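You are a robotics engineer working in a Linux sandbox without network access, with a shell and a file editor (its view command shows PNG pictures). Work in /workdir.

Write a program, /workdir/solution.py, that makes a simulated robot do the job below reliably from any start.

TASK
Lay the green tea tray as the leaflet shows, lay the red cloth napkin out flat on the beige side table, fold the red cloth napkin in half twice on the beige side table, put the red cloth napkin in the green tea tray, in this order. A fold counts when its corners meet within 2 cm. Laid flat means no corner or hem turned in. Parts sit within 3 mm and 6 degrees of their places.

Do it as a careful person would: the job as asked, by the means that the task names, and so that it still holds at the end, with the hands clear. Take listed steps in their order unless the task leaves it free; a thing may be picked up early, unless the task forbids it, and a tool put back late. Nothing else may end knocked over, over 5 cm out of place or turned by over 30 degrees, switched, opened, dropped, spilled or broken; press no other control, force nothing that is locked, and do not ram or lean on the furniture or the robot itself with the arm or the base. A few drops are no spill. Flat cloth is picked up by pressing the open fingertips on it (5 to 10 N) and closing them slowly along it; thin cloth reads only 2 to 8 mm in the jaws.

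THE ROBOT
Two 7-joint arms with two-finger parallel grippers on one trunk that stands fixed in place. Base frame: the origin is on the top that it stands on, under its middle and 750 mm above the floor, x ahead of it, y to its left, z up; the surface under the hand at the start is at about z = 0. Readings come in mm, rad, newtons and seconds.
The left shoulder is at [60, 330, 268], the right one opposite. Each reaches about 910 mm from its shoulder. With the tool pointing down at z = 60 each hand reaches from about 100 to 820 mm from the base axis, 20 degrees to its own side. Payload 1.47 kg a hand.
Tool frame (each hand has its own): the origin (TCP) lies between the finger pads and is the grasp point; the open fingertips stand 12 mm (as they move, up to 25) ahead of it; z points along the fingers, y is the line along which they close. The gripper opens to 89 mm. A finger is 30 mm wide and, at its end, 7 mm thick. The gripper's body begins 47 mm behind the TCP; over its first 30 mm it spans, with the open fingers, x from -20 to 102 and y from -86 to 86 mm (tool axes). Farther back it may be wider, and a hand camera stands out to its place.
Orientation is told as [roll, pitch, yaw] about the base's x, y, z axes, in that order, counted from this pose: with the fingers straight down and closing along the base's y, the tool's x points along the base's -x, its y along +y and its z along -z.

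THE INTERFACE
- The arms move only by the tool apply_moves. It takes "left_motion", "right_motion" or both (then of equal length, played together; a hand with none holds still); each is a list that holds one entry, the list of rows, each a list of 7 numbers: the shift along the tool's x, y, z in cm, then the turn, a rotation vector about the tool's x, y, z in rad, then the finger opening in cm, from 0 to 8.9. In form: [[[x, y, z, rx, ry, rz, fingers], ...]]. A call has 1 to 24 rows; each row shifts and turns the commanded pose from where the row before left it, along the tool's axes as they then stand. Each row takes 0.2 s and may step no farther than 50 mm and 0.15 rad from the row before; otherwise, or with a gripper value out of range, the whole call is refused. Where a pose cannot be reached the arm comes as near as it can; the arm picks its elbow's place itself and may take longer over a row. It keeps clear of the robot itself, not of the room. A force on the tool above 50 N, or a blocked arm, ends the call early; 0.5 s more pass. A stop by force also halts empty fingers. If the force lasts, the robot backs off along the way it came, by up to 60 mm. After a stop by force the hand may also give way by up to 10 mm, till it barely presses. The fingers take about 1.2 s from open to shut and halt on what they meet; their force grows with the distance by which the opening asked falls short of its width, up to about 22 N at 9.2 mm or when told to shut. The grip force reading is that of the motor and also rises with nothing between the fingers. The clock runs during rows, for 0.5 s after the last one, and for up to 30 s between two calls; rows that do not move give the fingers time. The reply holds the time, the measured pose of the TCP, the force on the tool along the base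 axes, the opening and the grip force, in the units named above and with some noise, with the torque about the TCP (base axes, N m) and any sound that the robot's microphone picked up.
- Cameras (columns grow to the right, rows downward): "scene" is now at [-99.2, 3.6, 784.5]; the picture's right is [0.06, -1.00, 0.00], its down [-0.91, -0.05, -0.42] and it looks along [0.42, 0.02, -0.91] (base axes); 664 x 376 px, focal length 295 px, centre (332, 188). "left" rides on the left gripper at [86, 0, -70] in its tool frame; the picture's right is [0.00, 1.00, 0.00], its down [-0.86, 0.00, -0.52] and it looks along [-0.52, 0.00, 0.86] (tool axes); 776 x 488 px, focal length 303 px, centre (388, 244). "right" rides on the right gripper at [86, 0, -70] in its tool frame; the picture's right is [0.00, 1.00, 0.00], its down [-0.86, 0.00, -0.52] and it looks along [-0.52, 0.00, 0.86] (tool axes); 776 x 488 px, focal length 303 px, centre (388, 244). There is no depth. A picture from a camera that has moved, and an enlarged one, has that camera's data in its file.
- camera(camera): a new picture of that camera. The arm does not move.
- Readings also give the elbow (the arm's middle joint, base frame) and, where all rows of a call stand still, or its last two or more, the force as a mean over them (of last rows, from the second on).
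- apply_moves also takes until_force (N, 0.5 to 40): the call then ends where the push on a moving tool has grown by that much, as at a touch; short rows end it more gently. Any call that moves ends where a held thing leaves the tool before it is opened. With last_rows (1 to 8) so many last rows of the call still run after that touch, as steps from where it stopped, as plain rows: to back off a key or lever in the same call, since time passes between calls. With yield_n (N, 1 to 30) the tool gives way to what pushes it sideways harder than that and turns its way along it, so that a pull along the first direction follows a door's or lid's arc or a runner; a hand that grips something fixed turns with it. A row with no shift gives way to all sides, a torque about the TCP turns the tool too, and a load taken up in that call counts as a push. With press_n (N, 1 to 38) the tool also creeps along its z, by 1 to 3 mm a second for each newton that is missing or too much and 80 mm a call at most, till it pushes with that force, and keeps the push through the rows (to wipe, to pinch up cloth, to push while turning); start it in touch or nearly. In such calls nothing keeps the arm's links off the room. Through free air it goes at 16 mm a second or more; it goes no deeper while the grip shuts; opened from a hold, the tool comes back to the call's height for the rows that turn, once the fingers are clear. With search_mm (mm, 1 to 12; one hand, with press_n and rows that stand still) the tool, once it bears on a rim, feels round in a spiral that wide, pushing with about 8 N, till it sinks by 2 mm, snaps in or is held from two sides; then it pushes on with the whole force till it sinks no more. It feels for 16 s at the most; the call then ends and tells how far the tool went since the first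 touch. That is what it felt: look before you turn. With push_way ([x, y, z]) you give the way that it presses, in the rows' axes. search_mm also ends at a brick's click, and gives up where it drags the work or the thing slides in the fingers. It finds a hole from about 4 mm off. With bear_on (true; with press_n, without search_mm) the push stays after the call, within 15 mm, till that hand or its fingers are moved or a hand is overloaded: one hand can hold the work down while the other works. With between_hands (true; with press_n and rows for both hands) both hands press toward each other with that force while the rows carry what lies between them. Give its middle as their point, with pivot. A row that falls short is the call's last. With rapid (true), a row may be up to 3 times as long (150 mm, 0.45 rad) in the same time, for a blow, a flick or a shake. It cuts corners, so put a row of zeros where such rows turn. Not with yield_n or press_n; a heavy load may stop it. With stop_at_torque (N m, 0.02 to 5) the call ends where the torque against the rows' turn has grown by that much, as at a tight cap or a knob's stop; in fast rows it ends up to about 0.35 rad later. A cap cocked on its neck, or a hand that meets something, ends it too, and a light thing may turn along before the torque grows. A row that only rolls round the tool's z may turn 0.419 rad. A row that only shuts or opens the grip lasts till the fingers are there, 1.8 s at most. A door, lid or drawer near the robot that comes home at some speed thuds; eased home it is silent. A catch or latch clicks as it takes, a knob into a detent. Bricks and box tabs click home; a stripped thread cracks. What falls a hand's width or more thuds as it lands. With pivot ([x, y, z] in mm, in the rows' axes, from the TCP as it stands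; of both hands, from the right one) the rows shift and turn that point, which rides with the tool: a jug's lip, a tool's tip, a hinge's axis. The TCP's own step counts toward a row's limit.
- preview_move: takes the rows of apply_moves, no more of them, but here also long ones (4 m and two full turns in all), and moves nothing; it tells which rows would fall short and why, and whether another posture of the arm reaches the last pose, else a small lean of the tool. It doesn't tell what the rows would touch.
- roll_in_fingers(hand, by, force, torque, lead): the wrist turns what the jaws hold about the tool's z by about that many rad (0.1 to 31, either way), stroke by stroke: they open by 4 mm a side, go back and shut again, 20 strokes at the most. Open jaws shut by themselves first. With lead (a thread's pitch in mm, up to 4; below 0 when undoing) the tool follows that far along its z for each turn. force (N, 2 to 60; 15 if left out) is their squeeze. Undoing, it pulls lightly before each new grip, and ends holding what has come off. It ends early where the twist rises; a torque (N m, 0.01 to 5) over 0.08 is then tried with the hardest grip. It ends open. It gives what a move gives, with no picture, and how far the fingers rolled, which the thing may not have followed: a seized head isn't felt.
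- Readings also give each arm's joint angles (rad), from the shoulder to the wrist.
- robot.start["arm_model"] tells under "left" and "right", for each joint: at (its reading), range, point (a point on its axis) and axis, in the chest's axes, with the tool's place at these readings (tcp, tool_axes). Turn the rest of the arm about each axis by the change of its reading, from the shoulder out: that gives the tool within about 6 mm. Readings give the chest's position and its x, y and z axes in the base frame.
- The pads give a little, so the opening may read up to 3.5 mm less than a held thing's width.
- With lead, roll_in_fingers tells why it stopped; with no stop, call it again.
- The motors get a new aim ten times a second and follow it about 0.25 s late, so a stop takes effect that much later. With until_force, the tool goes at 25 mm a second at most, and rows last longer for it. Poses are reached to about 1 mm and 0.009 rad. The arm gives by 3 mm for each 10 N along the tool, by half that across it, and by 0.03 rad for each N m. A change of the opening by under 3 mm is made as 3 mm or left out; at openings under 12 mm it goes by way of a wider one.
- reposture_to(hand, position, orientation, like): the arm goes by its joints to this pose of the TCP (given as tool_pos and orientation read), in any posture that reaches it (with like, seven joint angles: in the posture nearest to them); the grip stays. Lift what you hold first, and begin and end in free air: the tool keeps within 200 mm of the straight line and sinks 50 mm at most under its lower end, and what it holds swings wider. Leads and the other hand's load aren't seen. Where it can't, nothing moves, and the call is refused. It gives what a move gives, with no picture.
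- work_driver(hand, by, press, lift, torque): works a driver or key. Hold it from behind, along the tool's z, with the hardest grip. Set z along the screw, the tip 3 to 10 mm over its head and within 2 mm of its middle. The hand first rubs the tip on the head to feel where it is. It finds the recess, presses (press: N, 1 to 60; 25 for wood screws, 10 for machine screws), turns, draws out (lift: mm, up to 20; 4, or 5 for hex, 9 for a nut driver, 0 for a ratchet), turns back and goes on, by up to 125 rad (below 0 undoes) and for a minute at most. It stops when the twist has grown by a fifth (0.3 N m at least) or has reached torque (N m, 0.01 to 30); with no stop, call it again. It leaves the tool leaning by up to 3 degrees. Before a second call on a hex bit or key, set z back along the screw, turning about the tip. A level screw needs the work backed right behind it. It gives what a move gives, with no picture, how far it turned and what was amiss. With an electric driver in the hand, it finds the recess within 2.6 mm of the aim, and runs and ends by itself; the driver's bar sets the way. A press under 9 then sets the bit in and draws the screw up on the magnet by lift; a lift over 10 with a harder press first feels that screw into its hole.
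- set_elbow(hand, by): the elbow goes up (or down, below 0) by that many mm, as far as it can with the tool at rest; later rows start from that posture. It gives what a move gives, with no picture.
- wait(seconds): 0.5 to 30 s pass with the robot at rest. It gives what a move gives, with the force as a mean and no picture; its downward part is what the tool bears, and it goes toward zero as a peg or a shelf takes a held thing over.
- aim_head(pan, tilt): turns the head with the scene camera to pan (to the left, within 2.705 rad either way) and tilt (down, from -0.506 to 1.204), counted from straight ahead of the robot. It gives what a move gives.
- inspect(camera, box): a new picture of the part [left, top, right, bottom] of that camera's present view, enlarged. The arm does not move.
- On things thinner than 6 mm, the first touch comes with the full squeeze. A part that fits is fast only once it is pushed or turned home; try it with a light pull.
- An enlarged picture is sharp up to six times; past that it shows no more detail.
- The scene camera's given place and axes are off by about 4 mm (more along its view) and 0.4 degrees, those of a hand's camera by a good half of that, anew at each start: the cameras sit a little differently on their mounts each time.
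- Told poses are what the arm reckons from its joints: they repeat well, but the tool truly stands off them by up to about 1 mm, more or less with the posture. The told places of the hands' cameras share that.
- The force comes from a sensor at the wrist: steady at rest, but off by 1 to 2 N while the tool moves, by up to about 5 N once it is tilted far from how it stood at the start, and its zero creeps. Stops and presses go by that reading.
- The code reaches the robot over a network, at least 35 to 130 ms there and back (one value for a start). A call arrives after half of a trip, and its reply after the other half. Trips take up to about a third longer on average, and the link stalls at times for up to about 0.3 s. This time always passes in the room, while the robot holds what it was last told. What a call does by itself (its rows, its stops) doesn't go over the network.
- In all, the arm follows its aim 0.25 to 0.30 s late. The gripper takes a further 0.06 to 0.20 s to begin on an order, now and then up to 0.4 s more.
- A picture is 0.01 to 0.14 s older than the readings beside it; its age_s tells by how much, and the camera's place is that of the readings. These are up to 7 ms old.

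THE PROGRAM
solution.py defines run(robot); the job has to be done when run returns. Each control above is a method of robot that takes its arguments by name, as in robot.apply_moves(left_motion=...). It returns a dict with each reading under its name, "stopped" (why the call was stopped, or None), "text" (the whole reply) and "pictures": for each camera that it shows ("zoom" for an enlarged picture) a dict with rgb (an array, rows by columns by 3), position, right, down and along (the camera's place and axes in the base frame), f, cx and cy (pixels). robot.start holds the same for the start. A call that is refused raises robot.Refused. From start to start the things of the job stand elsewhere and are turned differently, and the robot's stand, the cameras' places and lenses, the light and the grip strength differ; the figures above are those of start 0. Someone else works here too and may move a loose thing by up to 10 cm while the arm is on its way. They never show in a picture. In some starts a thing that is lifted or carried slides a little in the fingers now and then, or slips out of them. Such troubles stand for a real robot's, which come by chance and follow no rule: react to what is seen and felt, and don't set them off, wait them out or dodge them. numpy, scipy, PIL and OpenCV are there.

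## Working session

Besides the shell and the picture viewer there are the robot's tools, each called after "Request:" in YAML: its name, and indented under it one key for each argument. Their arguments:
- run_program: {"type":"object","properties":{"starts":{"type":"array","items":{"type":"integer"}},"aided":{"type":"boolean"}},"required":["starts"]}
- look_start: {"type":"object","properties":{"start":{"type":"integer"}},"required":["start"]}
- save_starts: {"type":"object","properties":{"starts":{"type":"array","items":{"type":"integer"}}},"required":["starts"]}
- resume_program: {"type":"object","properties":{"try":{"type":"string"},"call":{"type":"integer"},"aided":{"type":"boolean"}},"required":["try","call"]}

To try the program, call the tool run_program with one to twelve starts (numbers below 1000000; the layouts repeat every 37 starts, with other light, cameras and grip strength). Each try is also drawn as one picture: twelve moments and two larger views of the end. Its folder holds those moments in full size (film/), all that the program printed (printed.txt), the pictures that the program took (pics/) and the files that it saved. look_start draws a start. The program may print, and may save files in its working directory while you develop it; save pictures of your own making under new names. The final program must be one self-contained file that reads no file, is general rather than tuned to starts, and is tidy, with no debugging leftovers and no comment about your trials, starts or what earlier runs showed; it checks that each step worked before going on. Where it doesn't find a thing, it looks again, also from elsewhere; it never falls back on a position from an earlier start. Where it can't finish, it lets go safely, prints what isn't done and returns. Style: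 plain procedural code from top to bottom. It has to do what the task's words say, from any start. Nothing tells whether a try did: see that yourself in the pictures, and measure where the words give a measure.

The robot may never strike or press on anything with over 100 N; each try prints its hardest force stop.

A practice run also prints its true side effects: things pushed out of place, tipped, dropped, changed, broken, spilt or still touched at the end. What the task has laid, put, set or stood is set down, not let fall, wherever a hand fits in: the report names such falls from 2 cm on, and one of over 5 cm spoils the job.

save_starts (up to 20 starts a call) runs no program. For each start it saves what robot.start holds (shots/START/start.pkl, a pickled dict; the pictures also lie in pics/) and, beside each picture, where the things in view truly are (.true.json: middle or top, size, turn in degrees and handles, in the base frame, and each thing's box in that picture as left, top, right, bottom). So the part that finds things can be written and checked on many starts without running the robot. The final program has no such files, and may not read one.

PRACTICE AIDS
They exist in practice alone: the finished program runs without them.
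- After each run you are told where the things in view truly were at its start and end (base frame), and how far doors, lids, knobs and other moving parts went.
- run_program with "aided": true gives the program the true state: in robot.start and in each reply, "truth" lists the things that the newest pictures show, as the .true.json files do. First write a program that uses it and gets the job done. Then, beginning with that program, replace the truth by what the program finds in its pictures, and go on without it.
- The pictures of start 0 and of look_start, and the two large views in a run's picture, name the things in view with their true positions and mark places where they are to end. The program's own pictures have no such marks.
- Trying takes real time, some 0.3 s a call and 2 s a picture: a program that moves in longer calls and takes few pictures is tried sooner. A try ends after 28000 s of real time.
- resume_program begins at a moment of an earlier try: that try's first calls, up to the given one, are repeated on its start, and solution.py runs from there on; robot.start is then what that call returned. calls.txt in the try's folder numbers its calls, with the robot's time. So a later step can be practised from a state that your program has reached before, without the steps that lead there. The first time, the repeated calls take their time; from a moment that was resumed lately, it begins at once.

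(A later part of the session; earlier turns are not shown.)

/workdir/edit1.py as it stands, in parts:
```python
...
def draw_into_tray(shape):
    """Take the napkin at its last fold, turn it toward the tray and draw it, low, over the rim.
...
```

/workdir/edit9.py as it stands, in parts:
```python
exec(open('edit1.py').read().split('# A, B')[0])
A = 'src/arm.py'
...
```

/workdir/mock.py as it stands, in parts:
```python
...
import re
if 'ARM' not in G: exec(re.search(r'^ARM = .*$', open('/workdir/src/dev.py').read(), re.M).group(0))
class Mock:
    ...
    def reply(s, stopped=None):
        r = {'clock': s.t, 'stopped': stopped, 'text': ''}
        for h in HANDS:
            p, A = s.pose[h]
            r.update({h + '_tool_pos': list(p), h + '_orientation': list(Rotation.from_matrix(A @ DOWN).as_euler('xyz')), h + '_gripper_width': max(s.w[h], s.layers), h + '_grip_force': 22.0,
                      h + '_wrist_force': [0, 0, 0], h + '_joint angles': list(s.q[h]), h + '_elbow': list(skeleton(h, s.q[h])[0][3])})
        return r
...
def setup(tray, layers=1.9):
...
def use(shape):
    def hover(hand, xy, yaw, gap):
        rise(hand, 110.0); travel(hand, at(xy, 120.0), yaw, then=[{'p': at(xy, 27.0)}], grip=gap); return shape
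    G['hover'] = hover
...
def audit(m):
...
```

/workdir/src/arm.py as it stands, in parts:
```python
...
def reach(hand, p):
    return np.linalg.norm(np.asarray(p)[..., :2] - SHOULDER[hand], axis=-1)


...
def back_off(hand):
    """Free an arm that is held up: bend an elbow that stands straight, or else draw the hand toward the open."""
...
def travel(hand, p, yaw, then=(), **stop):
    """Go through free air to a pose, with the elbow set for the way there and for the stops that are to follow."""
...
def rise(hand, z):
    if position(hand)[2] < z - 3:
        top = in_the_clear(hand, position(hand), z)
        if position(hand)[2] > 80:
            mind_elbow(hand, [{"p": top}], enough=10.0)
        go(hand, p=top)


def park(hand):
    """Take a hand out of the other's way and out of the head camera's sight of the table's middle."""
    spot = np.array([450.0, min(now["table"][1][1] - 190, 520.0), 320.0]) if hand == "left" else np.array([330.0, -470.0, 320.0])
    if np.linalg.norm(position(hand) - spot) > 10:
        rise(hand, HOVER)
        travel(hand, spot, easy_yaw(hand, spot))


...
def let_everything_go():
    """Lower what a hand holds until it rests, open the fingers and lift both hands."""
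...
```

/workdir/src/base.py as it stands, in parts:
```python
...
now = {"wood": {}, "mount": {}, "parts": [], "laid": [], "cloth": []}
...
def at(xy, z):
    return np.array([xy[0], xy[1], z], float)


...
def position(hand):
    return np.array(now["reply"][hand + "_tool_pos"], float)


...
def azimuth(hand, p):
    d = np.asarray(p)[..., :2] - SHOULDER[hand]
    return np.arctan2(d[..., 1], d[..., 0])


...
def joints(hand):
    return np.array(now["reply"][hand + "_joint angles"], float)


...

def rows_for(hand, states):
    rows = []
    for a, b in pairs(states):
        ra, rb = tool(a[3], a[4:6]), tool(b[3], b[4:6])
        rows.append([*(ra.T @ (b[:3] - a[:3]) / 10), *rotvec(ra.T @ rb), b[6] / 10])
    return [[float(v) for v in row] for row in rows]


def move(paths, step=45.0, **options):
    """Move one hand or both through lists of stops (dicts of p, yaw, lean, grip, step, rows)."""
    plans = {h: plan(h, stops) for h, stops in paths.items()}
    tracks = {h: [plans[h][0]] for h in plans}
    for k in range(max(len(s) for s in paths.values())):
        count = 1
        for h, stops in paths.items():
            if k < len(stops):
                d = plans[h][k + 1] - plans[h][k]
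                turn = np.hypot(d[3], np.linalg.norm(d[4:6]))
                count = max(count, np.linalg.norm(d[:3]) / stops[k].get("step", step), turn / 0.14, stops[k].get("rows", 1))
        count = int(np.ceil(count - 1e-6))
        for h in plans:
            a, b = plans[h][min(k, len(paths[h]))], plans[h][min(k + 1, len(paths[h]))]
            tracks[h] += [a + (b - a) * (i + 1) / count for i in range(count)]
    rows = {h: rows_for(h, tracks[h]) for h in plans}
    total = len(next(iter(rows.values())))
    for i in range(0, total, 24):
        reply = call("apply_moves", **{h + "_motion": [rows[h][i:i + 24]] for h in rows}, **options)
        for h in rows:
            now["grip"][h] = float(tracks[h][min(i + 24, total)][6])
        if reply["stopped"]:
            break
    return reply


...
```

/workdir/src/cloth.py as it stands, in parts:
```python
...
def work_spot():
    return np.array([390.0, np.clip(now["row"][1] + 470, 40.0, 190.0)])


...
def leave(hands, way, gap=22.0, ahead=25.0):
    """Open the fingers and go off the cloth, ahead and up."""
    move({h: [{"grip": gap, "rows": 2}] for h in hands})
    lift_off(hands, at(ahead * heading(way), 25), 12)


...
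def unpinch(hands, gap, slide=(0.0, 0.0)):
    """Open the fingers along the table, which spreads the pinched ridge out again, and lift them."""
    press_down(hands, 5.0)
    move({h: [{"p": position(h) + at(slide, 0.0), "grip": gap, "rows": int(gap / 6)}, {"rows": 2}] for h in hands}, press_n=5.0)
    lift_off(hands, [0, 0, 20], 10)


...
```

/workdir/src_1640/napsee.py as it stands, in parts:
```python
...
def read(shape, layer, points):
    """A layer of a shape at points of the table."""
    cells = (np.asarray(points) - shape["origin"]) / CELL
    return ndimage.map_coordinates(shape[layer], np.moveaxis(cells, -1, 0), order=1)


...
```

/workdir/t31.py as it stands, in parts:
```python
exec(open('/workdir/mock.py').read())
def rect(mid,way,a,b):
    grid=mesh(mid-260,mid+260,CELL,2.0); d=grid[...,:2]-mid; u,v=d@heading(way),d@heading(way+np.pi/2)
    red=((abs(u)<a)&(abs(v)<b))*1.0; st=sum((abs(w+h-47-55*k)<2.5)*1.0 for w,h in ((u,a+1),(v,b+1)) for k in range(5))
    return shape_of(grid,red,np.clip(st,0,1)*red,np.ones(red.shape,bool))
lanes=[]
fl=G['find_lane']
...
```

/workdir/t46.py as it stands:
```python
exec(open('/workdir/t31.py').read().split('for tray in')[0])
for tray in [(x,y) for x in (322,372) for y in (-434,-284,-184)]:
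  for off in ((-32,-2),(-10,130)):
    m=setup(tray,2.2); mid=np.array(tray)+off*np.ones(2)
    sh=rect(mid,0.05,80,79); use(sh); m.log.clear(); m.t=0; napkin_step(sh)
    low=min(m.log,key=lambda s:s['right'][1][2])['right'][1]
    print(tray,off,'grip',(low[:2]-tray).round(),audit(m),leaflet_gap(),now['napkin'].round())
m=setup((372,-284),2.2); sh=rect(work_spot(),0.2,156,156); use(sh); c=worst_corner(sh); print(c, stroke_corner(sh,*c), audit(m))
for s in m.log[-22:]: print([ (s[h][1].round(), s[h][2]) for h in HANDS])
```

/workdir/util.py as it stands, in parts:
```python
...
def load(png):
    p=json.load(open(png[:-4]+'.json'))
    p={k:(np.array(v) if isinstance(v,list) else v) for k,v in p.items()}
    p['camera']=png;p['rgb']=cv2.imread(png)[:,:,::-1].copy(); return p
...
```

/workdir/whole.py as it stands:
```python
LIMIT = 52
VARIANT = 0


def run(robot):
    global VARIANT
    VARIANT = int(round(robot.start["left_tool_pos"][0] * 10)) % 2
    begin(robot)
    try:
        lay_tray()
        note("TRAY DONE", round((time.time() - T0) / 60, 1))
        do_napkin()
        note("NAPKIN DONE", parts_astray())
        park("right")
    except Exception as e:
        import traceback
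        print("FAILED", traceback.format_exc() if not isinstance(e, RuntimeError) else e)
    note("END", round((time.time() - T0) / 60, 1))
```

```bash
cd /workdir && python3 - <<'E'
exec(open('edit1.py').read().split('# A, B')[0])
s=open(B).read()
import re
f=re.search(r'def force\(hand\):.*?\n\n\n', s, re.S).group(0); z=re.search(r'def zoom\(camera.*?\n\n\n', s, re.S).group(0)
s=s.replace(f,'').replace(z,'').replace('def rows_for(hand, states)','def rows_for(states)').replace('rows_for(h, tracks[h])','rows_for(tracks[h])')
open(B,'w').write(s)
open('src/dev.py','a').write('\n\n'+f+z)
E
sed -i '/VARIANT/d' whole.py; ./build.sh whole.py && time python3 t31.py 2>&1 | tail -20 | cut -c1-200 && time python3 t46.py | tail -8 | cut -c1-200; cat > t50.py <<'E'
exec(open('/workdir/mock.py').read())
exec(open('/workdir/t31.py').read().split('\n',1)[1].split('lanes=[]')[0])
def look(mid):
    park('right'); travel('left',at(mid,400.),azimuth('left',mid)+np.pi); m.log.clear(); m.t=0
for tray in [(322,-434),(372,-184),(322,-184),(372,-334)]:
    for k in range(6):
        m=setup(tray,2.2); mid=work_spot()+[30,-60]; way=0.1
        now.update(folds=[way,way+np.pi/2],tried=[np.zeros(2)]*k)
        sh=rect(mid,way,78,79); use(sh); look(mid); r=draw_into_tray(sh); print(tray,k,r,(now['napkin']-tray).round(),audit(m))
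m=setup((322,-334)); travel('right',np.array([178.,197,127]),-0.93); back_off('right'); print(position('right'))
travel('right',np.array([178.,197,31]),-0.93); leave(['right'],2.84,30.,15.); print(position('right'))
travel('right',np.array([500.,230,31]),-2); unpinch(['right'],42.); print(position('right'),reach('right',position('right')),joints('right')); rise('right',140.); print(position('right'),joints('right'))
m.q['right'][3]=0.0; now['reply']=m.reply(); back_off('right'); print(position('right'))
let_everything_go(); print(position('left'),position('right'))
E
python3 final.py && python3 t50.py | cut -c1-160
```

```text
(372, -384) 
   fold1 True [398.  45.] -0.3 250 free 5 lies 32 room 37 arms 53 wall 31 joint 0.28 t 29 things 85
   fold2 True arms 23 wall 66 joint 0.14 t 41 things 83
   carry [-31.  -2.] [3.14 4.71] arms 195 wall 78 joint 0.30 t 41 things 11('r', [427, -456, 114, 26], [480, -463, 31, 85])
(372, -334) 
   fold1 True [408. 105.] -0.3 250 free 8 lies 22 room 21 arms 53 wall 87 joint 0.27 t 29 things 76
   fold2 True arms 23 wall 106 joint 0.13 t 42 things 91
   carry [-32.  -2.] [3.14 4.71] arms 184 wall 121 joint 0.29 t 41 things 11('r', [427, -406, 114, 26], [480, -413, 31, 85])
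(372, -284) 
   fold1 True [418. 135.] -0.3 250 free 25 lies 25 room 16 arms 53 wall 143 joint 0.29 t 29 things 61
   fold2 True arms 24 wall 152 joint 0.08 t 41 things 77
   carry [-32.  -2.] [-3.14 -1.57] arms 203 wall 164 joint 0.29 t 41 things 11('r', [427, -356, 114, 26], [480, -363, 31, 85])
(372, -234) 
   fold1 True [408. 165.] -0.3 250 free 19 lies 8 room 4 arms 53 wall 198 joint 0.27 t 29 things 71
   fold2 True arms 23 wall 195 joint 0.08 t 42 things 65
   carry [-32.  -2.] [3.14 4.71] arms 218 wall 217 joint 0.28 t 41 things 11('r', [427, -306, 114, 26], [480, -313, 31, 85])
(372, -184) 
   fold1 True [398. 185.] -0.3 250 free 1 lies -17 room -4 arms 53 wall 249 joint 0.25 t 30 things 60
   fold2 True arms 24 wall 240 joint 0.07 t 42 things 42
   carry [-31.  -2.] [3.14 4.71] arms 210 wall 268 joint 0.28 t 41 things 11('r', [427, -256, 114, 26], [480, -263, 31, 85])
[(array([497., 347.,  25.]), np.float64(38.0)), (array([ 330., -470.,  320.]), np.float64(89.0))]
[(array([497., 347.,  25.]), np.float64(38.0)), (array([ 330., -470.,  320.]), np.float64(89.0))]
[(array([500., 351.,  25.]), np.float64(38.0)), (array([ 330., -470.,  320.]), np.float64(89.0))]
[(array([503., 356.,  25.]), np.float64(38.0)), (array([ 330., -470.,  320.]), np.float64(89.0))]
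[(array([503., 356.,  35.]), np.float64(38.0)), (array([ 330., -470.,  320.]), np.float64(89.0))]
[(array([503., 356.,  45.]), np.float64(38.0)), (array([ 330., -470.,  320.]), np.float64(89.0))]
[(array([503., 356.,  80.]), np.float64(38.0)), (array([ 330., -470.,  320.]), np.float64(89.0))]
[(array([503., 356., 115.]), np.float64(38.0)), (array([ 330., -470.,  320.]), np.float64(89.0))]
unused arg rate_spread hems
undefined set() 1981 lines
(322, -434) 0 True [-31.  -2.] arms 95 wall 34 joint 0.09 t 44
(322, -434) 1 True [-59.  -2.] arms 90 wall 34 joint 0.01 t 45
(322, -434) 2 True [-32.  -2.] arms 104 wall 34 joint 0.14 t 42
(322, -434) 3 True [-44.  -2.] arms 92 wall 34 joint 0.05 t 44
(322, -434) 4 True [-32.  -2.] arms 98 wall 34 joint 0.14 t 42
(322, -434) 5 False [-32.  -2.] arms 1000000000 wall 1000000000 joint 1000000000.00 t 0
(372, -184) 0 True [-32.  -2.] arms 188 wall 278 joint 0.28 t 40
(372, -184) 1 True [-59.  -2.] arms 180 wall 278 joint 0.20 t 42
(372, -184) 2 True [-32.  -2.] arms 198 wall 278 joint 0.28 t 40
(372, -184) 3 True [-44.  -2.] arms 185 wall 278 joint 0.24 t 41
(372, -184) 4 True [-32.  -2.] arms 193 wall 278 joint 0.28 t 40
(372, -184) 5 False [-32.  -2.] arms 1000000000 wall 1000000000 joint 1000000000.00 t 0
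(322, -184) 0 True [-32.  -2.] arms 188 wall 278 joint 0.14 t 41
(322, -184) 1 True [-59.  -2.] arms 180 wall 278 joint 0.06 t 42
(322, -184) 2 True [-32.  -2.] arms 198 wall 278 joint 0.14 t 41
(322, -184) 3 True [-44.  -2.] arms 185 wall 278 joint 0.10 t 42
(322, -184) 4 True [-32.  -2.] arms 193 wall 278 joint 0.14 t 41
(322, -184) 5 False [-32.  -2.] arms 1000000000 wall 1000000000 joint 1000000000.00 t 0
(372, -334) 0 True [-32.  -2.] arms 103 wall 141 joint 0.27 t 41
(372, -334) 1 True [-59.  -2.] arms 96 wall 141 joint 0.20 t 41
(372, -334) 2 True [-32.  -2.] arms 114 wall 141 joint 0.27 t 40
(372, -334) 3 True [-44.  -2.] arms 99 wall 141 joint 0.24 t 41
(372, -334) 4 True [-32.  -2.] arms 107 wall 141 joint 0.27 t 41
(372, -334) 5 False [-32.  -2.] arms 1000000000 wall 1000000000 joint 1000000000.00 t 0
[197.58591279 140.28698373  96.99894716]
[198.11544365 158.75702488 126.00007613]
[488.86526269 215.82758553 115.00035269] 694.1564425006013 [ 0.76019491  0.95914288  0.28733292  0.95255345 -0.24553425  1.25411036
 -0.13662084]
[486.29537691 212.55681838 140.00007677] [ 0.75732495  0.9195338   0.29241905  0.95107352 -0.23953255  1.29496723
 -0.13852746]
[430.69137805 141.78821439 170.00007677]
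[399.99931411 199.99979062 180.00050986] [430.69137805 141.78821439 180.        ]
real	0m29.777s
user	0m29.504s
sys	0m0.229s

real	0m7.065s
user	0m7.199s
sys	0m0.064s
```

```bash
cd /workdir && cp -r src src_v1 && cp solution.py solution_v1.py && grep -n "truth\|open(\|pickle\|time\." solution.py; tail -22 solution.py
```

```text
            napkin_step(shape)
        except (RuntimeError, now["robot"].Refused) as trouble:
            print("Starting this step afresh:", trouble)
            let_everything_go()
    raise RuntimeError("the napkin would not come to lie folded in the tray")


# ---------------------------------------------------------------- the job

def run(robot):
    begin(robot)
    undone = ["laying the tray", "laying the napkin flat, folding it twice and putting it in the tray"]
    try:
        lay_tray()
        undone.pop(0)
        do_napkin()
        undone = [f"the {kind} is no longer on its place" for kind in parts_astray()]
        park("right")
    except (RuntimeError, robot.Refused) as trouble:
        print("Stopping:", trouble)
        let_everything_go()
    print("Not done: " + "; ".join(undone) if undone else "The tray is laid and the folded napkin lies in it.")
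```

Request:
run_program:
  starts: [100,101,102,103,104,105,106,107,108,109,110,111]

```text
start 100: the program ran to its end; ended at 771 s after 453 calls; force stops 0; side effects: none; picture: runs/079_start100/film.png
truly, at the start (base frame, mm): wooden cup holder middle [437.0, 395.0, 8.0], turned -118.0 degrees; white tea beaker middle [589.0, 408.0, 38.0], turned 105.0 degrees; wooden cup holder middle [435.0, 238.0, 8.0], turned -76.0 degrees; white tea beaker middle [545.0, 290.0, 38.0], turned -126.0 degrees; brass sugar pot middle [423.0, 107.0, 24.0], turned 173.0 degrees; sugar pot lid middle [521.0, 143.0, 15.0], turned 11.0 degrees; red cloth napkin middle [264.0, 240.0, 25.0], its own corners [[301.0, 249.0, 1.0], [291.0, 138.0, 1.0], [318.0, 235.0, 44.0], [166.0, 330.0, 20.0]], 19% lying open; beige side table top [347.0, -104.0, 0.0], turned -90.0 degrees; tea tray top [372.0, -434.0, 4.0], turned -90.0 degrees; green tea tray middle [372.0, -434.0, 10.0], turned -90.0 degrees; tea tray leaflet middle [642.0, -492.0, 133.0], turned -90.0 degrees
truly, at the end (base frame, mm): wooden cup holder middle [479.0, -356.0, 12.0], turned -56.0 degrees; white tea beaker middle [480.0, -356.0, 47.0], turned 169.0 degrees; wooden cup holder middle [480.0, -514.0, 12.0], turned 6.0 degrees; white tea beaker middle [481.0, -514.0, 47.0], turned -21.0 degrees; brass sugar pot middle [480.0, -434.0, 28.0], turned 85.0 degrees; sugar pot lid middle [479.0, -435.0, 60.0], turned -68.0 degrees; red cloth napkin middle [343.0, -441.0, 7.0], its own corners [[416.0, -361.0, 7.0], [407.0, -362.0, 5.0], [411.0, -361.0, 6.0], [412.0, -360.0, 7.0]], 26% lying open; beige side table top [347.0, -104.0, 0.0], turned -90.0 degrees; tea tray top [372.0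, -434.0, 4.0], turned -90.0 degrees; green tea tray middle [372.0, -434.0, 10.0], turned -90.0 degrees; tea tray leaflet middle [642.0, -492.0, 133.0], turned -90.0 degrees
The tray is laid and the folded napkin lies in it.

start 101: the program ran to its end; ended at 1472 s after 839 calls; force stops 0; side effects: none; picture: runs/079_start101/film.png
truly, at the start (base frame, mm): wooden cup holder middle [409.0, 495.0, 8.0], turned -77.0 degrees; white tea beaker middle [684.0, 519.0, 38.0], turned 170.0 degrees; wooden cup holder middle [613.0, 373.0, 8.0], turned 34.0 degrees; white tea beaker middle [564.0, 544.0, 38.0], turned 67.0 degrees; brass sugar pot middle [473.0, 307.0, 24.0], turned -133.0 degrees; sugar pot lid middle [430.0, 397.0, 15.0], turned 82.0 degrees; red cloth napkin middle [248.0, 434.0, 29.0], its own corners [[279.0, 445.0, 1.0], [301.0, 337.0, 1.0], [320.0, 410.0, 24.0], [174.0, 473.0, 1.0]], 15% lying open; beige side table top [347.0, 96.0, 0.0], turned -90.0 degrees; tea tray top [372.0, -234.0, 4.0], turned -90.0 degrees; green tea tray middle [372.0, -234.0, 10.0], turned -90.0 degrees
truly, at the end (base frame, mm): wooden cup holder middle [482.0, -156.0, 12.0], turned -7.0 degrees; white tea beaker middle [481.0, -155.0, 47.0], turned -115.0 degrees; wooden cup holder middle [481.0, -312.0, 12.0], turned 121.0 degrees; white tea beaker middle [481.0, -314.0, 47.0], turned 146.0 degrees; brass sugar pot middle [480.0, -234.0, 28.0], turned 140.0 degrees; sugar pot lid middle [481.0, -234.0, 60.0], turned -3.0 degrees; red cloth napkin middle [343.0, -240.0, 7.0], its own corners [[419.0, -168.0, 6.0], [412.0, -164.0, 5.0], [418.0, -162.0, 8.0], [415.0, -160.0, 8.0]], 26% lying open; beige side table top [347.0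, 96.0, 0.0], turned -90.0 degrees; tea tray top [372.0, -234.0, 4.0], turned -90.0 degrees; green tea tray middle [372.0, -234.0, 10.0], turned -90.0 degrees; tea tray leaflet middle [641.0, -289.0, 133.0], turned -90.0 degrees
The tray is laid and the folded napkin lies in it.

start 102: the program ran to its end; ended at 948 s after 577 calls; force stops 0; side effects: none; picture: runs/079_start102/film.png
truly, at the start (base frame, mm): wooden cup holder middle [499.0, 387.0, 8.0], turned 129.0 degrees; white tea beaker middle [616.0, 271.0, 38.0], turned 35.0 degrees; wooden cup holder middle [395.0, 347.0, 8.0], turned 39.0 degrees; white tea beaker middle [504.0, 287.0, 38.0], turned -119.0 degrees; brass sugar pot middle [396.0, 197.0, 24.0], turned -170.0 degrees; sugar pot lid middle [597.0, 374.0, 15.0], turned -138.0 degrees; red cloth napkin middle [231.0, 285.0, 21.0], its own corners [[257.0, 268.0, 1.0], [252.0, 167.0, 1.0], [290.0, 197.0, 1.0], [205.0, 416.0, 1.0]], 25% lying open; beige side table top [297.0, -54.0, 0.0], turned -90.0 degrees; tea tray top [322.0, -384.0, 4.0], turned -90.0 degrees
truly, at the end (base frame, mm): wooden cup holder middle [430.0, -305.0, 12.0], turned -165.0 degrees; white tea beaker middle [429.0, -304.0, 47.0], turned 114.0 degrees; wooden cup holder middle [432.0, -464.0, 12.0], turned 108.0 degrees; white tea beaker middle [431.0, -464.0, 47.0], turned -33.0 degrees; brass sugar pot middle [431.0, -383.0, 28.0], turned 102.0 degrees; sugar pot lid middle [431.0, -384.0, 60.0], turned 102.0 degrees; red cloth napkin middle [300.0, -389.0, 7.0], its own corners [[374.0, -317.0, 5.0], [367.0, -322.0, 7.0], [373.0, -309.0, 6.0], [375.0, -317.0, 6.0]], 26% lying open; beige side table top [297.0, -54.0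, 0.0], turned -90.0 degrees; tea tray top [322.0, -384.0, 4.0], turned -90.0 degrees; green tea tray middle [322.0, -384.0, 10.0], turned -90.0 degrees; tea tray leaflet middle [591.0, -439.0, 133.0], turned -90.0 degrees
The tray is laid and the folded napkin lies in it.

start 103: the program ran to its end; ended at 802 s after 486 calls; force stops 0; side effects: none; picture: runs/079_start103/film.png
truly, at the start (base frame, mm): wooden cup holder middle [517.0, 305.0, 8.0], turned 119.0 degrees; white tea beaker middle [422.0, 341.0, 38.0], turned 127.0 degrees; wooden cup holder middle [429.0, 214.0, 8.0], turned -171.0 degrees; white tea beaker middle [659.0, 177.0, 38.0], turned -60.0 degrees; brass sugar pot middle [490.0, 129.0, 24.0], turned 103.0 degrees; sugar pot lid middle [618.0, 298.0, 15.0], turned -45.0 degrees; red cloth napkin middle [277.0, 225.0, 19.0], its own corners [[303.0, 223.0, 1.0], [305.0, 97.0, 1.0], [332.0, 162.0, 16.0], [188.0, 355.0, 1.0]], 26% lying open; beige side table top [347.0, -104.0, 0.0], turned -90.0 degrees; tea tray top [372.0, -434.0, 4.0], turned -90.0 degrees; tea tray leaflet middle [646.0, -370.0, 133.0], turned -90.0 degrees; green tea tray middle [372.0, -434.0, 10.0], turned -90.0 degrees
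truly, at the end (base frame, mm): wooden cup holder middle [481.0, -355.0, 12.0], turned -165.0 degrees; white tea beaker middle [480.0, -514.0, 47.0], turned -153.0 degrees; wooden cup holder middle [480.0, -513.0, 12.0], turned -75.0 degrees; white tea beaker middle [481.0, -355.0, 47.0], turned 30.0 degrees; brass sugar pot middle [480.0, -434.0, 28.0], turned 5.0 degrees; sugar pot lid middle [481.0, -434.0, 60.0], turned -152.0 degrees; red cloth napkin middle [343.0, -440.0, 7.0], its own corners [[415.0, -363.0, 6.0], [406.0, -363.0, 5.0], [421.0, -365.0, 8.0], [420.0, -367.0, 6.0]], 27% lying open; beige side table top [347.0, -104.0, 0.0], turned -90.0 degrees; tea tray top [372.0, -434.0, 4.0], turned -90.0 degrees; green tea tray middle [372.0, -434.0, 10.0], turned -90.0 degrees; tea tray leaflet middle [646.0, -370.0, 133.0], turned -90.0 degrees
The tray is laid and the folded napkin lies in it.

start 104: the program ran to its end; ended at 769 s after 445 calls; force stops 0; side effects: none; picture: runs/079_start104/film.png
truly, at the start (base frame, mm): wooden cup holder middle [432.0, 337.0, 8.0], turned -143.0 degrees; white tea beaker middle [645.0, 286.0, 38.0], turned 86.0 degrees; wooden cup holder middle [418.0, 209.0, 8.0], turned -83.0 degrees; white tea beaker middle [487.0, 113.0, 38.0], turned -131.0 degrees; brass sugar pot middle [655.0, 197.0, 24.0], turned -102.0 degrees; sugar pot lid middle [543.0, 255.0, 15.0], turned -168.0 degrees; red cloth napkin middle [280.0, 233.0, 24.0], its own corners [[324.0, 238.0, 1.0], [319.0, 135.0, 1.0], [286.0, 237.0, 56.0], [176.0, 348.0, 7.0]], 18% lying open; beige side table top [347.0, -104.0, 0.0], turned -90.0 degrees; tea tray top [372.0, -434.0, 4.0], turned -90.0 degrees; green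 tea tray middle [372.0, -434.0, 10.0], turned -90.0 degrees
truly, at the end (base frame, mm): wooden cup holder middle [480.0, -355.0, 12.0], turned -75.0 degrees; white tea beaker middle [481.0, -356.0, 47.0], turned 164.0 degrees; wooden cup holder middle [480.0, -514.0, 12.0], turned 5.0 degrees; white tea beaker middle [480.0, -514.0, 47.0], turned -20.0 degrees; brass sugar pot middle [480.0, -434.0, 28.0], turned 148.0 degrees; sugar pot lid middle [480.0, -434.0, 60.0], turned 94.0 degrees; red cloth napkin middle [346.0, -440.0, 7.0], its own corners [[416.0, -366.0, 5.0], [419.0, -367.0, 5.0], [423.0, -363.0, 7.0], [422.0, -366.0, 9.0]], 26% lying open; beige side table top [347.0, -104.0, 0.0], turned -90.0 degrees; tea tray top [372.0, -434.0, 4.0], turned -90.0 degrees; green tea tray middle [372.0, -434.0, 10.0], turned -90.0 degrees; tea tray leaflet middle [641.0, -489.0, 133.0], turned -90.0 degrees
The tray is laid and the folded napkin lies in it.

start 105: the program ran to its end; ended at 2479 s after 1340 calls; force stops 0; side effects: none; picture: runs/079_start105/film.png
truly, at the start (base frame, mm): wooden cup holder middle [549.0, 470.0, 8.0], turned -151.0 degrees; white tea beaker middle [472.0, 579.0, 38.0], turned 166.0 degrees; wooden cup holder middle [404.0, 451.0, 8.0], turned -173.0 degrees; white tea beaker middle [347.0, 336.0, 38.0], turned -91.0 degrees; brass sugar pot middle [368.0, 574.0, 24.0], turned -60.0 degrees; sugar pot lid middle [470.0, 352.0, 15.0], turned -104.0 degrees; red cloth napkin middle [231.0, 515.0, 21.0], its own corners [[247.0, 510.0, 0.0], [247.0, 400.0, 1.0], [270.0, 462.0, 1.0], [142.0, 632.0, 1.0]], 27% lying open; beige side table top [297.0, 96.0, 0.0], turned -90.0 degrees; tea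 tray top [322.0, -234.0, 4.0], turned -90.0 degrees; green tea tray middle [322.0, -234.0, 10.0], turned -90.0 degrees
truly, at the end (base frame, mm): wooden cup holder middle [430.0, -154.0, 12.0], turned -75.0 degrees; white tea beaker middle [429.0, -154.0, 47.0], turned -133.0 degrees; wooden cup holder middle [430.0, -312.0, 12.0], turned -104.0 degrees; white tea beaker middle [429.0, -313.0, 47.0], turned 6.0 degrees; brass sugar pot middle [429.0, -235.0, 28.0], turned 166.0 degrees; sugar pot lid middle [429.0, -234.0, 60.0], turned 163.0 degrees; red cloth napkin middle [288.0, 309.0, 7.0], its own corners [[440.0, 333.0, 1.0], [312.0, 453.0, 1.0], [392.0, 242.0, 1.0], [264.0, 199.0, 2.0]], 44% lying open; beige side table top [297.0, 96.0, 0.0], turned -90.0 degrees; tea tray top [322.0, -234.0, 4.0], turned -90.0 degrees
Stopping: the napkin would not come to lie folded in the tray
Not done: laying the napkin flat, folding it twice and putting it in the tray

start 106: the program ran to its end; ended at 1149 s after 658 calls; force stops 0; side effects: none; picture: runs/079_start106/film.png
truly, at the start (base frame, mm): wooden cup holder middle [395.0, 275.0, 8.0], turned 94.0 degrees; white tea beaker middle [611.0, 195.0, 38.0], turned 70.0 degrees; wooden cup holder middle [385.0, 383.0, 8.0], turned -176.0 degrees; white tea beaker middle [494.0, 249.0, 38.0], turned -77.0 degrees; brass sugar pot middle [494.0, 120.0, 24.0], turned 134.0 degrees; sugar pot lid middle [584.0, 368.0, 15.0], turned -46.0 degrees; red cloth napkin middle [256.0, 193.0, 22.0], its own corners [[293.0, 203.0, 1.0], [285.0, 94.0, 1.0], [300.0, 200.0, 37.0], [158.0, 281.0, 39.0]], 19% lying open; beige side table top [347.0, -104.0, 0.0], turned -90.0 degrees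; tea tray top [372.0, -434.0, 4.0], turned -90.0 degrees; green tea tray middle [372.0, -434.0, 10.0], turned -90.0 degrees; tea tray leaflet middle [641.0, -489.0, 133.0], turned -90.0 degrees
truly, at the end (base frame, mm): wooden cup holder middle [480.0, -514.0, 12.0], turned 170.0 degrees; white tea beaker middle [480.0, -356.0, 47.0], turned 154.0 degrees; wooden cup holder middle [481.0, -357.0, 12.0], turned -116.0 degrees; white tea beaker middle [481.0, -514.0, 47.0], turned 16.0 degrees; brass sugar pot middle [479.0, -435.0, 28.0], turned 41.0 degrees; sugar pot lid middle [480.0, -434.0, 60.0], turned -161.0 degrees; red cloth napkin middle [348.0, -441.0, 7.0], its own corners [[422.0, -368.0, 5.0], [426.0, -368.0, 5.0], [420.0, -361.0, 9.0], [418.0, -366.0, 13.0]], 26% lying open; beige side table top [347.0, -104.0, 0.0], turned -90.0 degrees; tea tray top [372.0, -434.0, 4.0], turned -90.0 degrees; green tea tray middle [372.0, -434.0, 10.0], turned -90.0 degrees; tea tray leaflet middle [641.0, -489.0, 133.0], turned -90.0 degrees
The tray is laid and the folded napkin lies in it.

start 107: the program ran to its end; ended at 710 s after 449 calls; force stops 0; side effects: none; picture: runs/079_start107/film.png
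truly, at the start (base frame, mm): wooden cup holder middle [525.0, 347.0, 8.0], turned -93.0 degrees; white tea beaker middle [476.0, 239.0, 38.0], turned -84.0 degrees; wooden cup holder middle [575.0, 175.0, 8.0], turned 83.0 degrees; white tea beaker middle [426.0, 401.0, 38.0], turned 9.0 degrees; brass sugar pot middle [482.0, 117.0, 24.0], turned -54.0 degrees; sugar pot lid middle [658.0, 316.0, 15.0], turned 122.0 degrees; red cloth napkin middle [261.0, 264.0, 24.0], its own corners [[297.0, 263.0, 1.0], [288.0, 152.0, 1.0], [321.0, 202.0, 28.0], [245.0, 371.0, 1.0]], 20% lying open; beige side table top [347.0, -104.0, 0.0], turned -90.0 degrees; tea tray top [372.0, -434.0, 4.0], turned -90.0 degrees; green tea tray middle [372.0, -434.0, 10.0], turned -90.0 degrees
truly, at the end (base frame, mm): wooden cup holder middle [480.0, -357.0, 12.0], turned -21.0 degrees; white tea beaker middle [481.0, -513.0, 47.0], turned 3.0 degrees; wooden cup holder middle [481.0, -514.0, 12.0], turned 166.0 degrees; white tea beaker middle [480.0, -356.0, 47.0], turned 70.0 degrees; brass sugar pot middle [481.0, -434.0, 28.0], turned -148.0 degrees; sugar pot lid middle [480.0, -435.0, 60.0], turned 11.0 degrees; red cloth napkin middle [346.0, -441.0, 7.0], its own corners [[419.0, -364.0, 6.0], [416.0, -364.0, 5.0], [421.0, -366.0, 9.0], [418.0, -364.0, 7.0]], 26% lying open; beige side table top [347.0, -104.0, 0.0], turned -90.0 degrees; tea tray top [372.0, -434.0, 4.0], turned -90.0 degrees; green tea tray middle [372.0, -434.0, 10.0], turned -90.0 degrees; tea tray leaflet middle [641.0, -489.0, 133.0], turned -90.0 degrees
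The tray is laid and the folded napkin lies in it.

start 108: the program ran to its end; ended at 2054 s after 1150 calls; force stops 0; side effects: none; picture: runs/079_start108/film.png
truly, at the start (base frame, mm): wooden cup holder middle [396.0, 537.0, 8.0], turned -89.0 degrees; white tea beaker middle [315.0, 548.0, 38.0], turned -174.0 degrees; wooden cup holder middle [352.0, 448.0, 8.0], turned -82.0 degrees; white tea beaker middle [432.0, 349.0, 38.0], turned 146.0 degrees; brass sugar pot middle [587.0, 520.0, 24.0], turned 29.0 degrees; sugar pot lid middle [478.0, 534.0, 15.0], turned -19.0 degrees; red cloth napkin middle [221.0, 427.0, 25.0], its own corners [[258.0, 419.0, 1.0], [206.0, 331.0, 1.0], [263.0, 375.0, 43.0], [142.0, 540.0, 10.0]], 20% lying open; beige side table top [297.0, 96.0, 0.0], turned -90.0 degrees; tea tray top [322.0, -234.0, 4.0], turned -90.0 degrees; green tea tray middle [322.0, -234.0, 10.0], turned -90.0 degrees
truly, at the end (base frame, mm): wooden cup holder middle [430.0, -155.0, 12.0], turned -27.0 degrees; white tea beaker middle [430.0, -155.0, 47.0], turned -124.0 degrees; wooden cup holder middle [430.0, -313.0, 12.0], turned -18.0 degrees; white tea beaker middle [430.0, -314.0, 47.0], turned -119.0 degrees; brass sugar pot middle [430.0, -234.0, 28.0], turned -87.0 degrees; sugar pot lid middle [430.0, -234.0, 60.0], turned -134.0 degrees; red cloth napkin middle [292.0, -240.0, 7.0], its own corners [[364.0, -164.0, 6.0], [359.0, -168.0, 17.0], [362.0, -164.0, 22.0], [359.0, -161.0, 5.0]], 26% lying open; beige side table top [297.0, 96.0, 0.0], turned -90.0 degrees; tea tray top [322.0, -234.0, 4.0], turned -90.0 degrees; green tea tray middle [322.0, -234.0, 10.0], turned -90.0 degrees; tea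 tray leaflet middle [598.0, -292.0, 133.0], turned -90.0 degrees
The tray is laid and the folded napkin lies in it.

start 109: the program ran to its end; ended at 957 s after 589 calls; force stops 0; side effects: none; picture: runs/079_start109/film.png
truly, at the start (base frame, mm): wooden cup holder middle [398.0, 235.0, 8.0], turned 0.0 degrees; white tea beaker middle [420.0, 431.0, 38.0], turned -12.0 degrees; wooden cup holder middle [611.0, 409.0, 8.0], turned 70.0 degrees; white tea beaker middle [530.0, 252.0, 38.0], turned -81.0 degrees; brass sugar pot middle [378.0, 121.0, 24.0], turned -91.0 degrees; sugar pot lid middle [505.0, 156.0, 15.0], turned 16.0 degrees; red cloth napkin middle [279.0, 221.0, 24.0], its own corners [[315.0, 229.0, 1.0], [296.0, 126.0, 1.0], [311.0, 213.0, 50.0], [192.0, 305.0, 6.0]], 19% lying open; beige side table top [347.0, -104.0, 0.0], turned -90.0 degrees; tea tray top [372.0, -434.0, 4.0], turned -90.0 degrees
truly, at the end (base frame, mm): wooden cup holder middle [479.0, -512.0, 12.0], turned 87.0 degrees; white tea beaker middle [479.0, -355.0, 47.0], turned 54.0 degrees; wooden cup holder middle [480.0, -355.0, 12.0], turned 137.0 degrees; white tea beaker middle [480.0, -513.0, 47.0], turned 11.0 degrees; brass sugar pot middle [480.0, -435.0, 28.0], turned -179.0 degrees; sugar pot lid middle [480.0, -435.0, 60.0], turned -72.0 degrees; red cloth napkin middle [344.0, -439.0, 7.0], its own corners [[421.0, -363.0, 11.0], [408.0, -363.0, 5.0], [415.0, -363.0, 5.0], [414.0, -361.0, 5.0]], 26% lying open; beige side table top [347.0, -104.0, 0.0], turned -90.0 degrees; tea tray top [372.0, -434.0, 4.0], turned -90.0 degrees; green tea tray middle [372.0, -434.0, 10.0], turned -90.0 degrees; tea tray leaflet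 middle [641.0, -489.0, 133.0], turned -90.0 degrees
The tray is laid and the folded napkin lies in it.

start 110: the program ran to its end; ended at 770 s after 467 calls; force stops 0; side effects: none; picture: runs/079_start110/film.png
truly, at the start (base frame, mm): wooden cup holder middle [384.0, 417.0, 8.0], turned 36.0 degrees; white tea beaker middle [559.0, 352.0, 38.0], turned 29.0 degrees; wooden cup holder middle [637.0, 231.0, 8.0], turned -99.0 degrees; white tea beaker middle [409.0, 297.0, 38.0], turned -10.0 degrees; brass sugar pot middle [359.0, 193.0, 24.0], turned -103.0 degrees; sugar pot lid middle [455.0, 212.0, 15.0], turned -90.0 degrees; red cloth napkin middle [224.0, 334.0, 21.0], its own corners [[254.0, 330.0, 1.0], [274.0, 222.0, 1.0], [289.0, 268.0, 10.0], [201.0, 451.0, 1.0]], 21% lying open; beige side table top [297.0, -54.0, 0.0], turned -90.0 degrees; tea tray top [322.0, -384.0, 4.0], turned -90.0 degrees; tea tray leaflet middle [602.0, -365.0, 133.0], turned -90.0 degrees
truly, at the end (base frame, mm): wooden cup holder middle [431.0, -306.0, 12.0], turned 100.0 degrees; white tea beaker middle [432.0, -306.0, 47.0], turned 100.0 degrees; wooden cup holder middle [431.0, -463.0, 12.0], turned -12.0 degrees; white tea beaker middle [431.0, -464.0, 47.0], turned 83.0 degrees; brass sugar pot middle [431.0, -384.0, 28.0], turned 162.0 degrees; sugar pot lid middle [431.0, -384.0, 60.0], turned -175.0 degrees; red cloth napkin middle [297.0, -389.0, 7.0], its own corners [[373.0, -313.0, 12.0], [363.0, -313.0, 5.0], [368.0, -311.0, 6.0], [369.0, -312.0, 6.0]], 26% lying open; beige side table top [297.0, -54.0, 0.0], turned -90.0 degrees; tea tray top [322.0, -384.0, 4.0], turned -90.0 degrees; green tea tray middle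 [322.0, -384.0, 10.0], turned -90.0 degrees; tea tray leaflet middle [602.0, -365.0, 133.0], turned -90.0 degrees
The tray is laid and the folded napkin lies in it.

start 111: the program ran to its end; ended at 1231 s after 712 calls; force stops 0; side effects: none; picture: runs/079_start111/film.png
truly, at the start (base frame, mm): wooden cup holder middle [410.0, 474.0, 8.0], turned -53.0 degrees; white tea beaker middle [314.0, 577.0, 38.0], turned 169.0 degrees; wooden cup holder middle [354.0, 331.0, 8.0], turned -83.0 degrees; white tea beaker middle [631.0, 465.0, 38.0], turned -82.0 degrees; brass sugar pot middle [574.0, 350.0, 24.0], turned 81.0 degrees; sugar pot lid middle [472.0, 323.0, 15.0], turned 143.0 degrees; beige side table top [297.0, 46.0, 0.0], turned -90.0 degrees; tea tray top [322.0, -284.0, 4.0], turned -90.0 degrees
truly, at the end (base frame, mm): wooden cup holder middle [430.0, -205.0, 12.0], turned 5.0 degrees; white tea beaker middle [429.0, -364.0, 47.0], turned -136.0 degrees; wooden cup holder middle [429.0, -363.0, 12.0], turned 5.0 degrees; white tea beaker middle [432.0, -205.0, 47.0], turned -17.0 degrees; brass sugar pot middle [430.0, -285.0, 28.0], turned -24.0 degrees; sugar pot lid middle [431.0, -285.0, 60.0], turned 52.0 degrees; red cloth napkin middle [293.0, -289.0, 7.0], its own corners [[365.0, -212.0, 6.0], [363.0, -219.0, 19.0], [367.0, -215.0, 21.0], [360.0, -211.0, 5.0]], 26% lying open; beige side table top [297.0, 46.0, 0.0], turned -90.0 degrees; tea tray top [322.0, -284.0, 4.0], turned -90.0 degrees; green tea tray middle [322.0, -284.0, 10.0], turned -90.0 degrees; tea tray leaflet middle [591.0, -339.0, 133.0], turned -90.0 degrees
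The tray is laid and the folded napkin lies in it.
```

```bash
cd /workdir && ls runs/079_start105 && ls runs/079_start105/pics | wc -l && ls runs/079_start105/pics | tail -8 && head -c 1500 runs/079_start105/calls.txt && cat runs/079_start105/printed.txt
```

```text
calls.txt
film
film.png
pics
printed.txt
solution.py
288
944_right.json
944_right.png
972_left.json
972_left.png
974_left.json
974_left.png
976_right.json
976_right.png
1 1.1 s aim_head
2 1.2 s camera
3 6.7 s apply_moves
4 9.7 s apply_moves
5 9.7 s camera
6 15.2 s apply_moves
7 16.4 s apply_moves
8 16.5 s camera
9 18.4 s reposture_to
10 21.2 s apply_moves
11 22.5 s reposture_to
12 23.7 s apply_moves
13 23.7 s camera
14 26.2 s apply_moves
15 26.2 s camera
16 27.7 s apply_moves
17 29.9 s apply_moves
18 31.1 s apply_moves
19 32.3 s apply_moves
20 33.3 s apply_moves
21 34.5 s apply_moves
22 38.3 s apply_moves
23 40.5 s apply_moves
24 41.9 s apply_moves
25 43.9 s apply_moves
26 45.0 s apply_moves
27 46.6 s apply_moves
28 50.2 s apply_moves
29 54.4 s apply_moves
30 54.5 s camera
31 56.0 s apply_moves
32 59.0 s apply_moves
33 60.2 s apply_moves
34 61.4 s apply_moves
35 62.5 s apply_moves
36 63.3 s apply_moves
37 65.4 s apply_moves
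38 65.5 s camera
39 67.5 s apply_moves
40 68.3 s apply_moves
41 70.0 s apply_moves
42 71.2 s apply_moves
43 72.6 s apply_moves
44 73.6 s apply_moves
45 73.7 s camera
46 76.0 s apply_moves
47 78.6 s apply_moves
48 78.7 s camera
49 80.3 s apply_moves
50 81.9 s apply_moves
51 83.1 s apply_moves
52 84.5 s apply_moves
53 85.6 s apply_moves
54 87.7 s apply_moves
55 89.9 s apply_moves
56 92.1 s apply_moves
57 93.5 s apply_moves
58 95.3 s apply_moves
59 96.7 s apply_moves
60 98.2 s apply_moves
61 101.9 s apply_moves
62 106.0 s apply_moves
63 106.1 s camera
64 107.8 s apply_moves
65 109.4 s apply_moves
66 111.4 s apply_moves
67 112.7 s apply_moves
68 113.9 s apply_moves
69 114.9 s apply_moves
70 117.0 s apply_moves
71 117.1 s cameStopping: the napkin would not come to lie folded in the tray
Not done: laying the napkin flat, folding it twice and putting it in the tray
```

View /workdir/runs/079_start105/film.png

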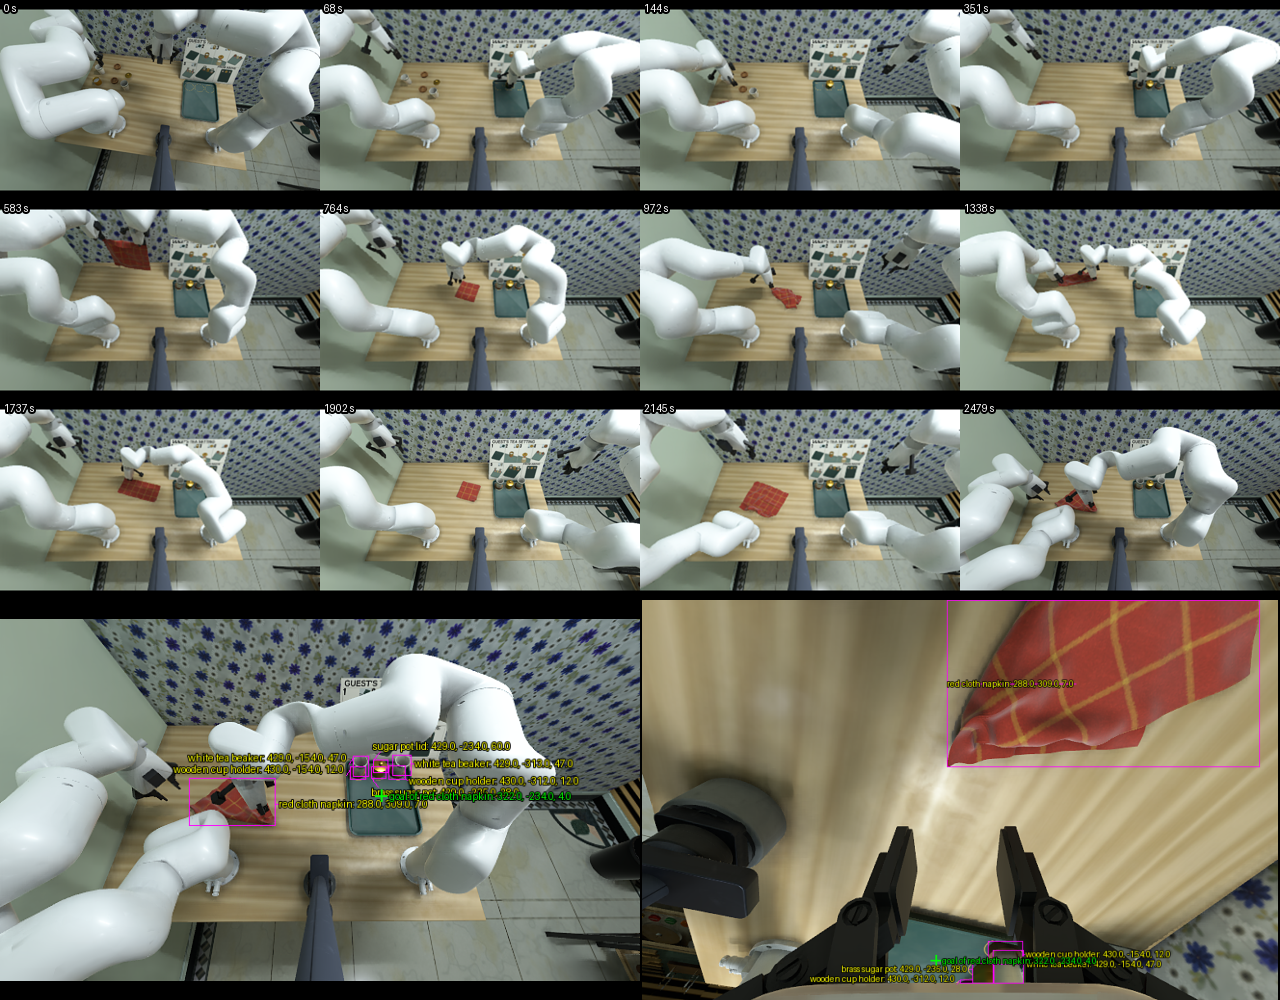

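```bash
cd /workdir && cat > t51.py <<'E'
import numpy as np, itertools
R={100:((372,-434),[(479,-356),(480,-356),(480,-514),(481,-514),(480,-434),(479,-435)],[[416,-361,7],[407,-362,5],[411,-361,6],[412,-360,7]]),
101:((372,-234),[(482,-156),(481,-155),(481,-312),(481,-314),(480,-234),(481,-234)],[[419,-168,6],[412,-164,5],[418,-162,8],[415,-160,8]]),
102:((322,-384),[(430,-305),(429,-304),(432,-464),(431,-464),(431,-383),(431,-384)],[[374,-317,5],[367,-322,7],[373,-309,6],[375,-317,6]]),
103:((372,-434),[(481,-355),(480,-514),(480,-513),(481,-355),(480,-434),(481,-434)],[[415,-363,6],[406,-363,5],[421,-365,8],[420,-367,6]]),
104:((372,-434),[(480,-355),(481,-356),(480,-514),(480,-514),(480,-434),(480,-434)],[[416,-366,5],[419,-367,5],[423,-363,7],[422,-366,9]]),
105:((322,-234),[(430,-154),(429,-154),(430,-312),(429,-313),(429,-235),(429,-234)],[[440,333,1],[312,453,1],[392,242,1],[264,199,2]]),
106:((372,-434),[(480,-514),(480,-356),(481,-357),(481,-514),(479,-435),(480,-434)],[[422,-368,5],[426,-368,5],[420,-361,9],[418,-366,13]]),
107:((372,-434),[(480,-357),(481,-513),(481,-514),(480,-356),(481,-434),(480,-435)],[[419,-364,6],[416,-364,5],[421,-366,9],[418,-364,7]]),
108:((322,-234),[(430,-155),(430,-155),(430,-313),(430,-314),(430,-234),(430,-234)],[[364,-164,6],[359,-168,17],[362,-164,22],[359,-161,5]]),
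109:((372,-434),[(479,-512),(479,-355),(480,-355),(480,-513),(480,-435),(480,-435)],[[421,-363,11],[408,-363,5],[415,-363,5],[414,-361,5]]),
110:((322,-384),[(431,-306),(432,-306),(431,-463),(431,-464),(431,-384),(431,-384)],[[373,-313,12],[363,-313,5],[368,-311,6],[369,-312,6]]),
111:((322,-284),[(430,-205),(429,-364),(429,-363),(432,-205),(430,-285),(431,-285)],[[365,-212,6],[363,-219,19],[367,-215,21],[360,-211,5]])}
allo=[]
for s,(t,ps,c) in R.items():
    rings=np.array([[t[0]+107.5,t[1]+k*78.9] for k in(-1,0,1)]); o=[min((np.array(p)-rings),key=np.linalg.norm) for p in ps]; allo+=o
    c=np.array(c,float); print(s,'worst part %.1f mm'%max(map(np.linalg.norm,o)),'widest corner gap %.1f mm'%max(np.linalg.norm(a-b) for a,b in itertools.combinations(c,2)))
print('mean offset',np.mean(allo,0))
E
python3 t51.py; f=$(ls shots/*/pics/*scene*.true.json shots/*/*.true.json 2>/dev/null | head -1); echo $f; python3 -c "
import json,sys
d=json.load(open('$f')); d=d if isinstance(d,list) else d.get('things',d)
for t in d:
    if 'tray' in str(t): print(t)
"; ls runs/079_start108/film; cat runs/079_start108/pics/$(ls runs/079_start108/pics | grep json | head -1)
```

```text
100 worst part 1.9 mm widest corner gap 9.3 mm
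101 worst part 2.7 mm widest corner gap 9.2 mm
102 worst part 2.7 mm widest corner gap 14.4 mm
103 worst part 1.5 mm widest corner gap 15.4 mm
104 worst part 1.7 mm widest corner gap 7.9 mm
105 worst part 1.2 mm widest corner gap 258.5 mm
106 worst part 2.4 mm widest corner gap 11.5 mm
107 worst part 2.0 mm widest corner gap 6.7 mm
108 worst part 1.2 mm widest corner gap 17.5 mm
109 worst part 1.1 mm widest corner gap 14.3 mm
110 worst part 2.7 mm widest corner gap 12.2 mm
111 worst part 2.5 mm widest corner gap 17.9 mm
mean offset [ 0.76388889 -0.375     ]
shots/0/pics/000_scene.true.json
{'name': 'tea tray', 'top': [322.0, -284.0, 4.0], 'size': [244.0, 309.0], 'yaw': -90.0}
00_0s.png
01_71s.png
02_120s.png
03_240s.png
04_457s.png
05_701s.png
06_822s.png
07_1126s.png
08_1349s.png
09_1748s.png
10_1938s.png
11_2054s.png
{"position": [66.3, 609.4, 339.2], "right": [-0.0036, 1.0, 0.0016], "down": [0.8556, 0.0023, 0.5176], "along": [0.5176, 0.0033, -0.8556], "f": 302.7, "cx": 388.0, "cy": 244.0, "age_s": 0.049}
```

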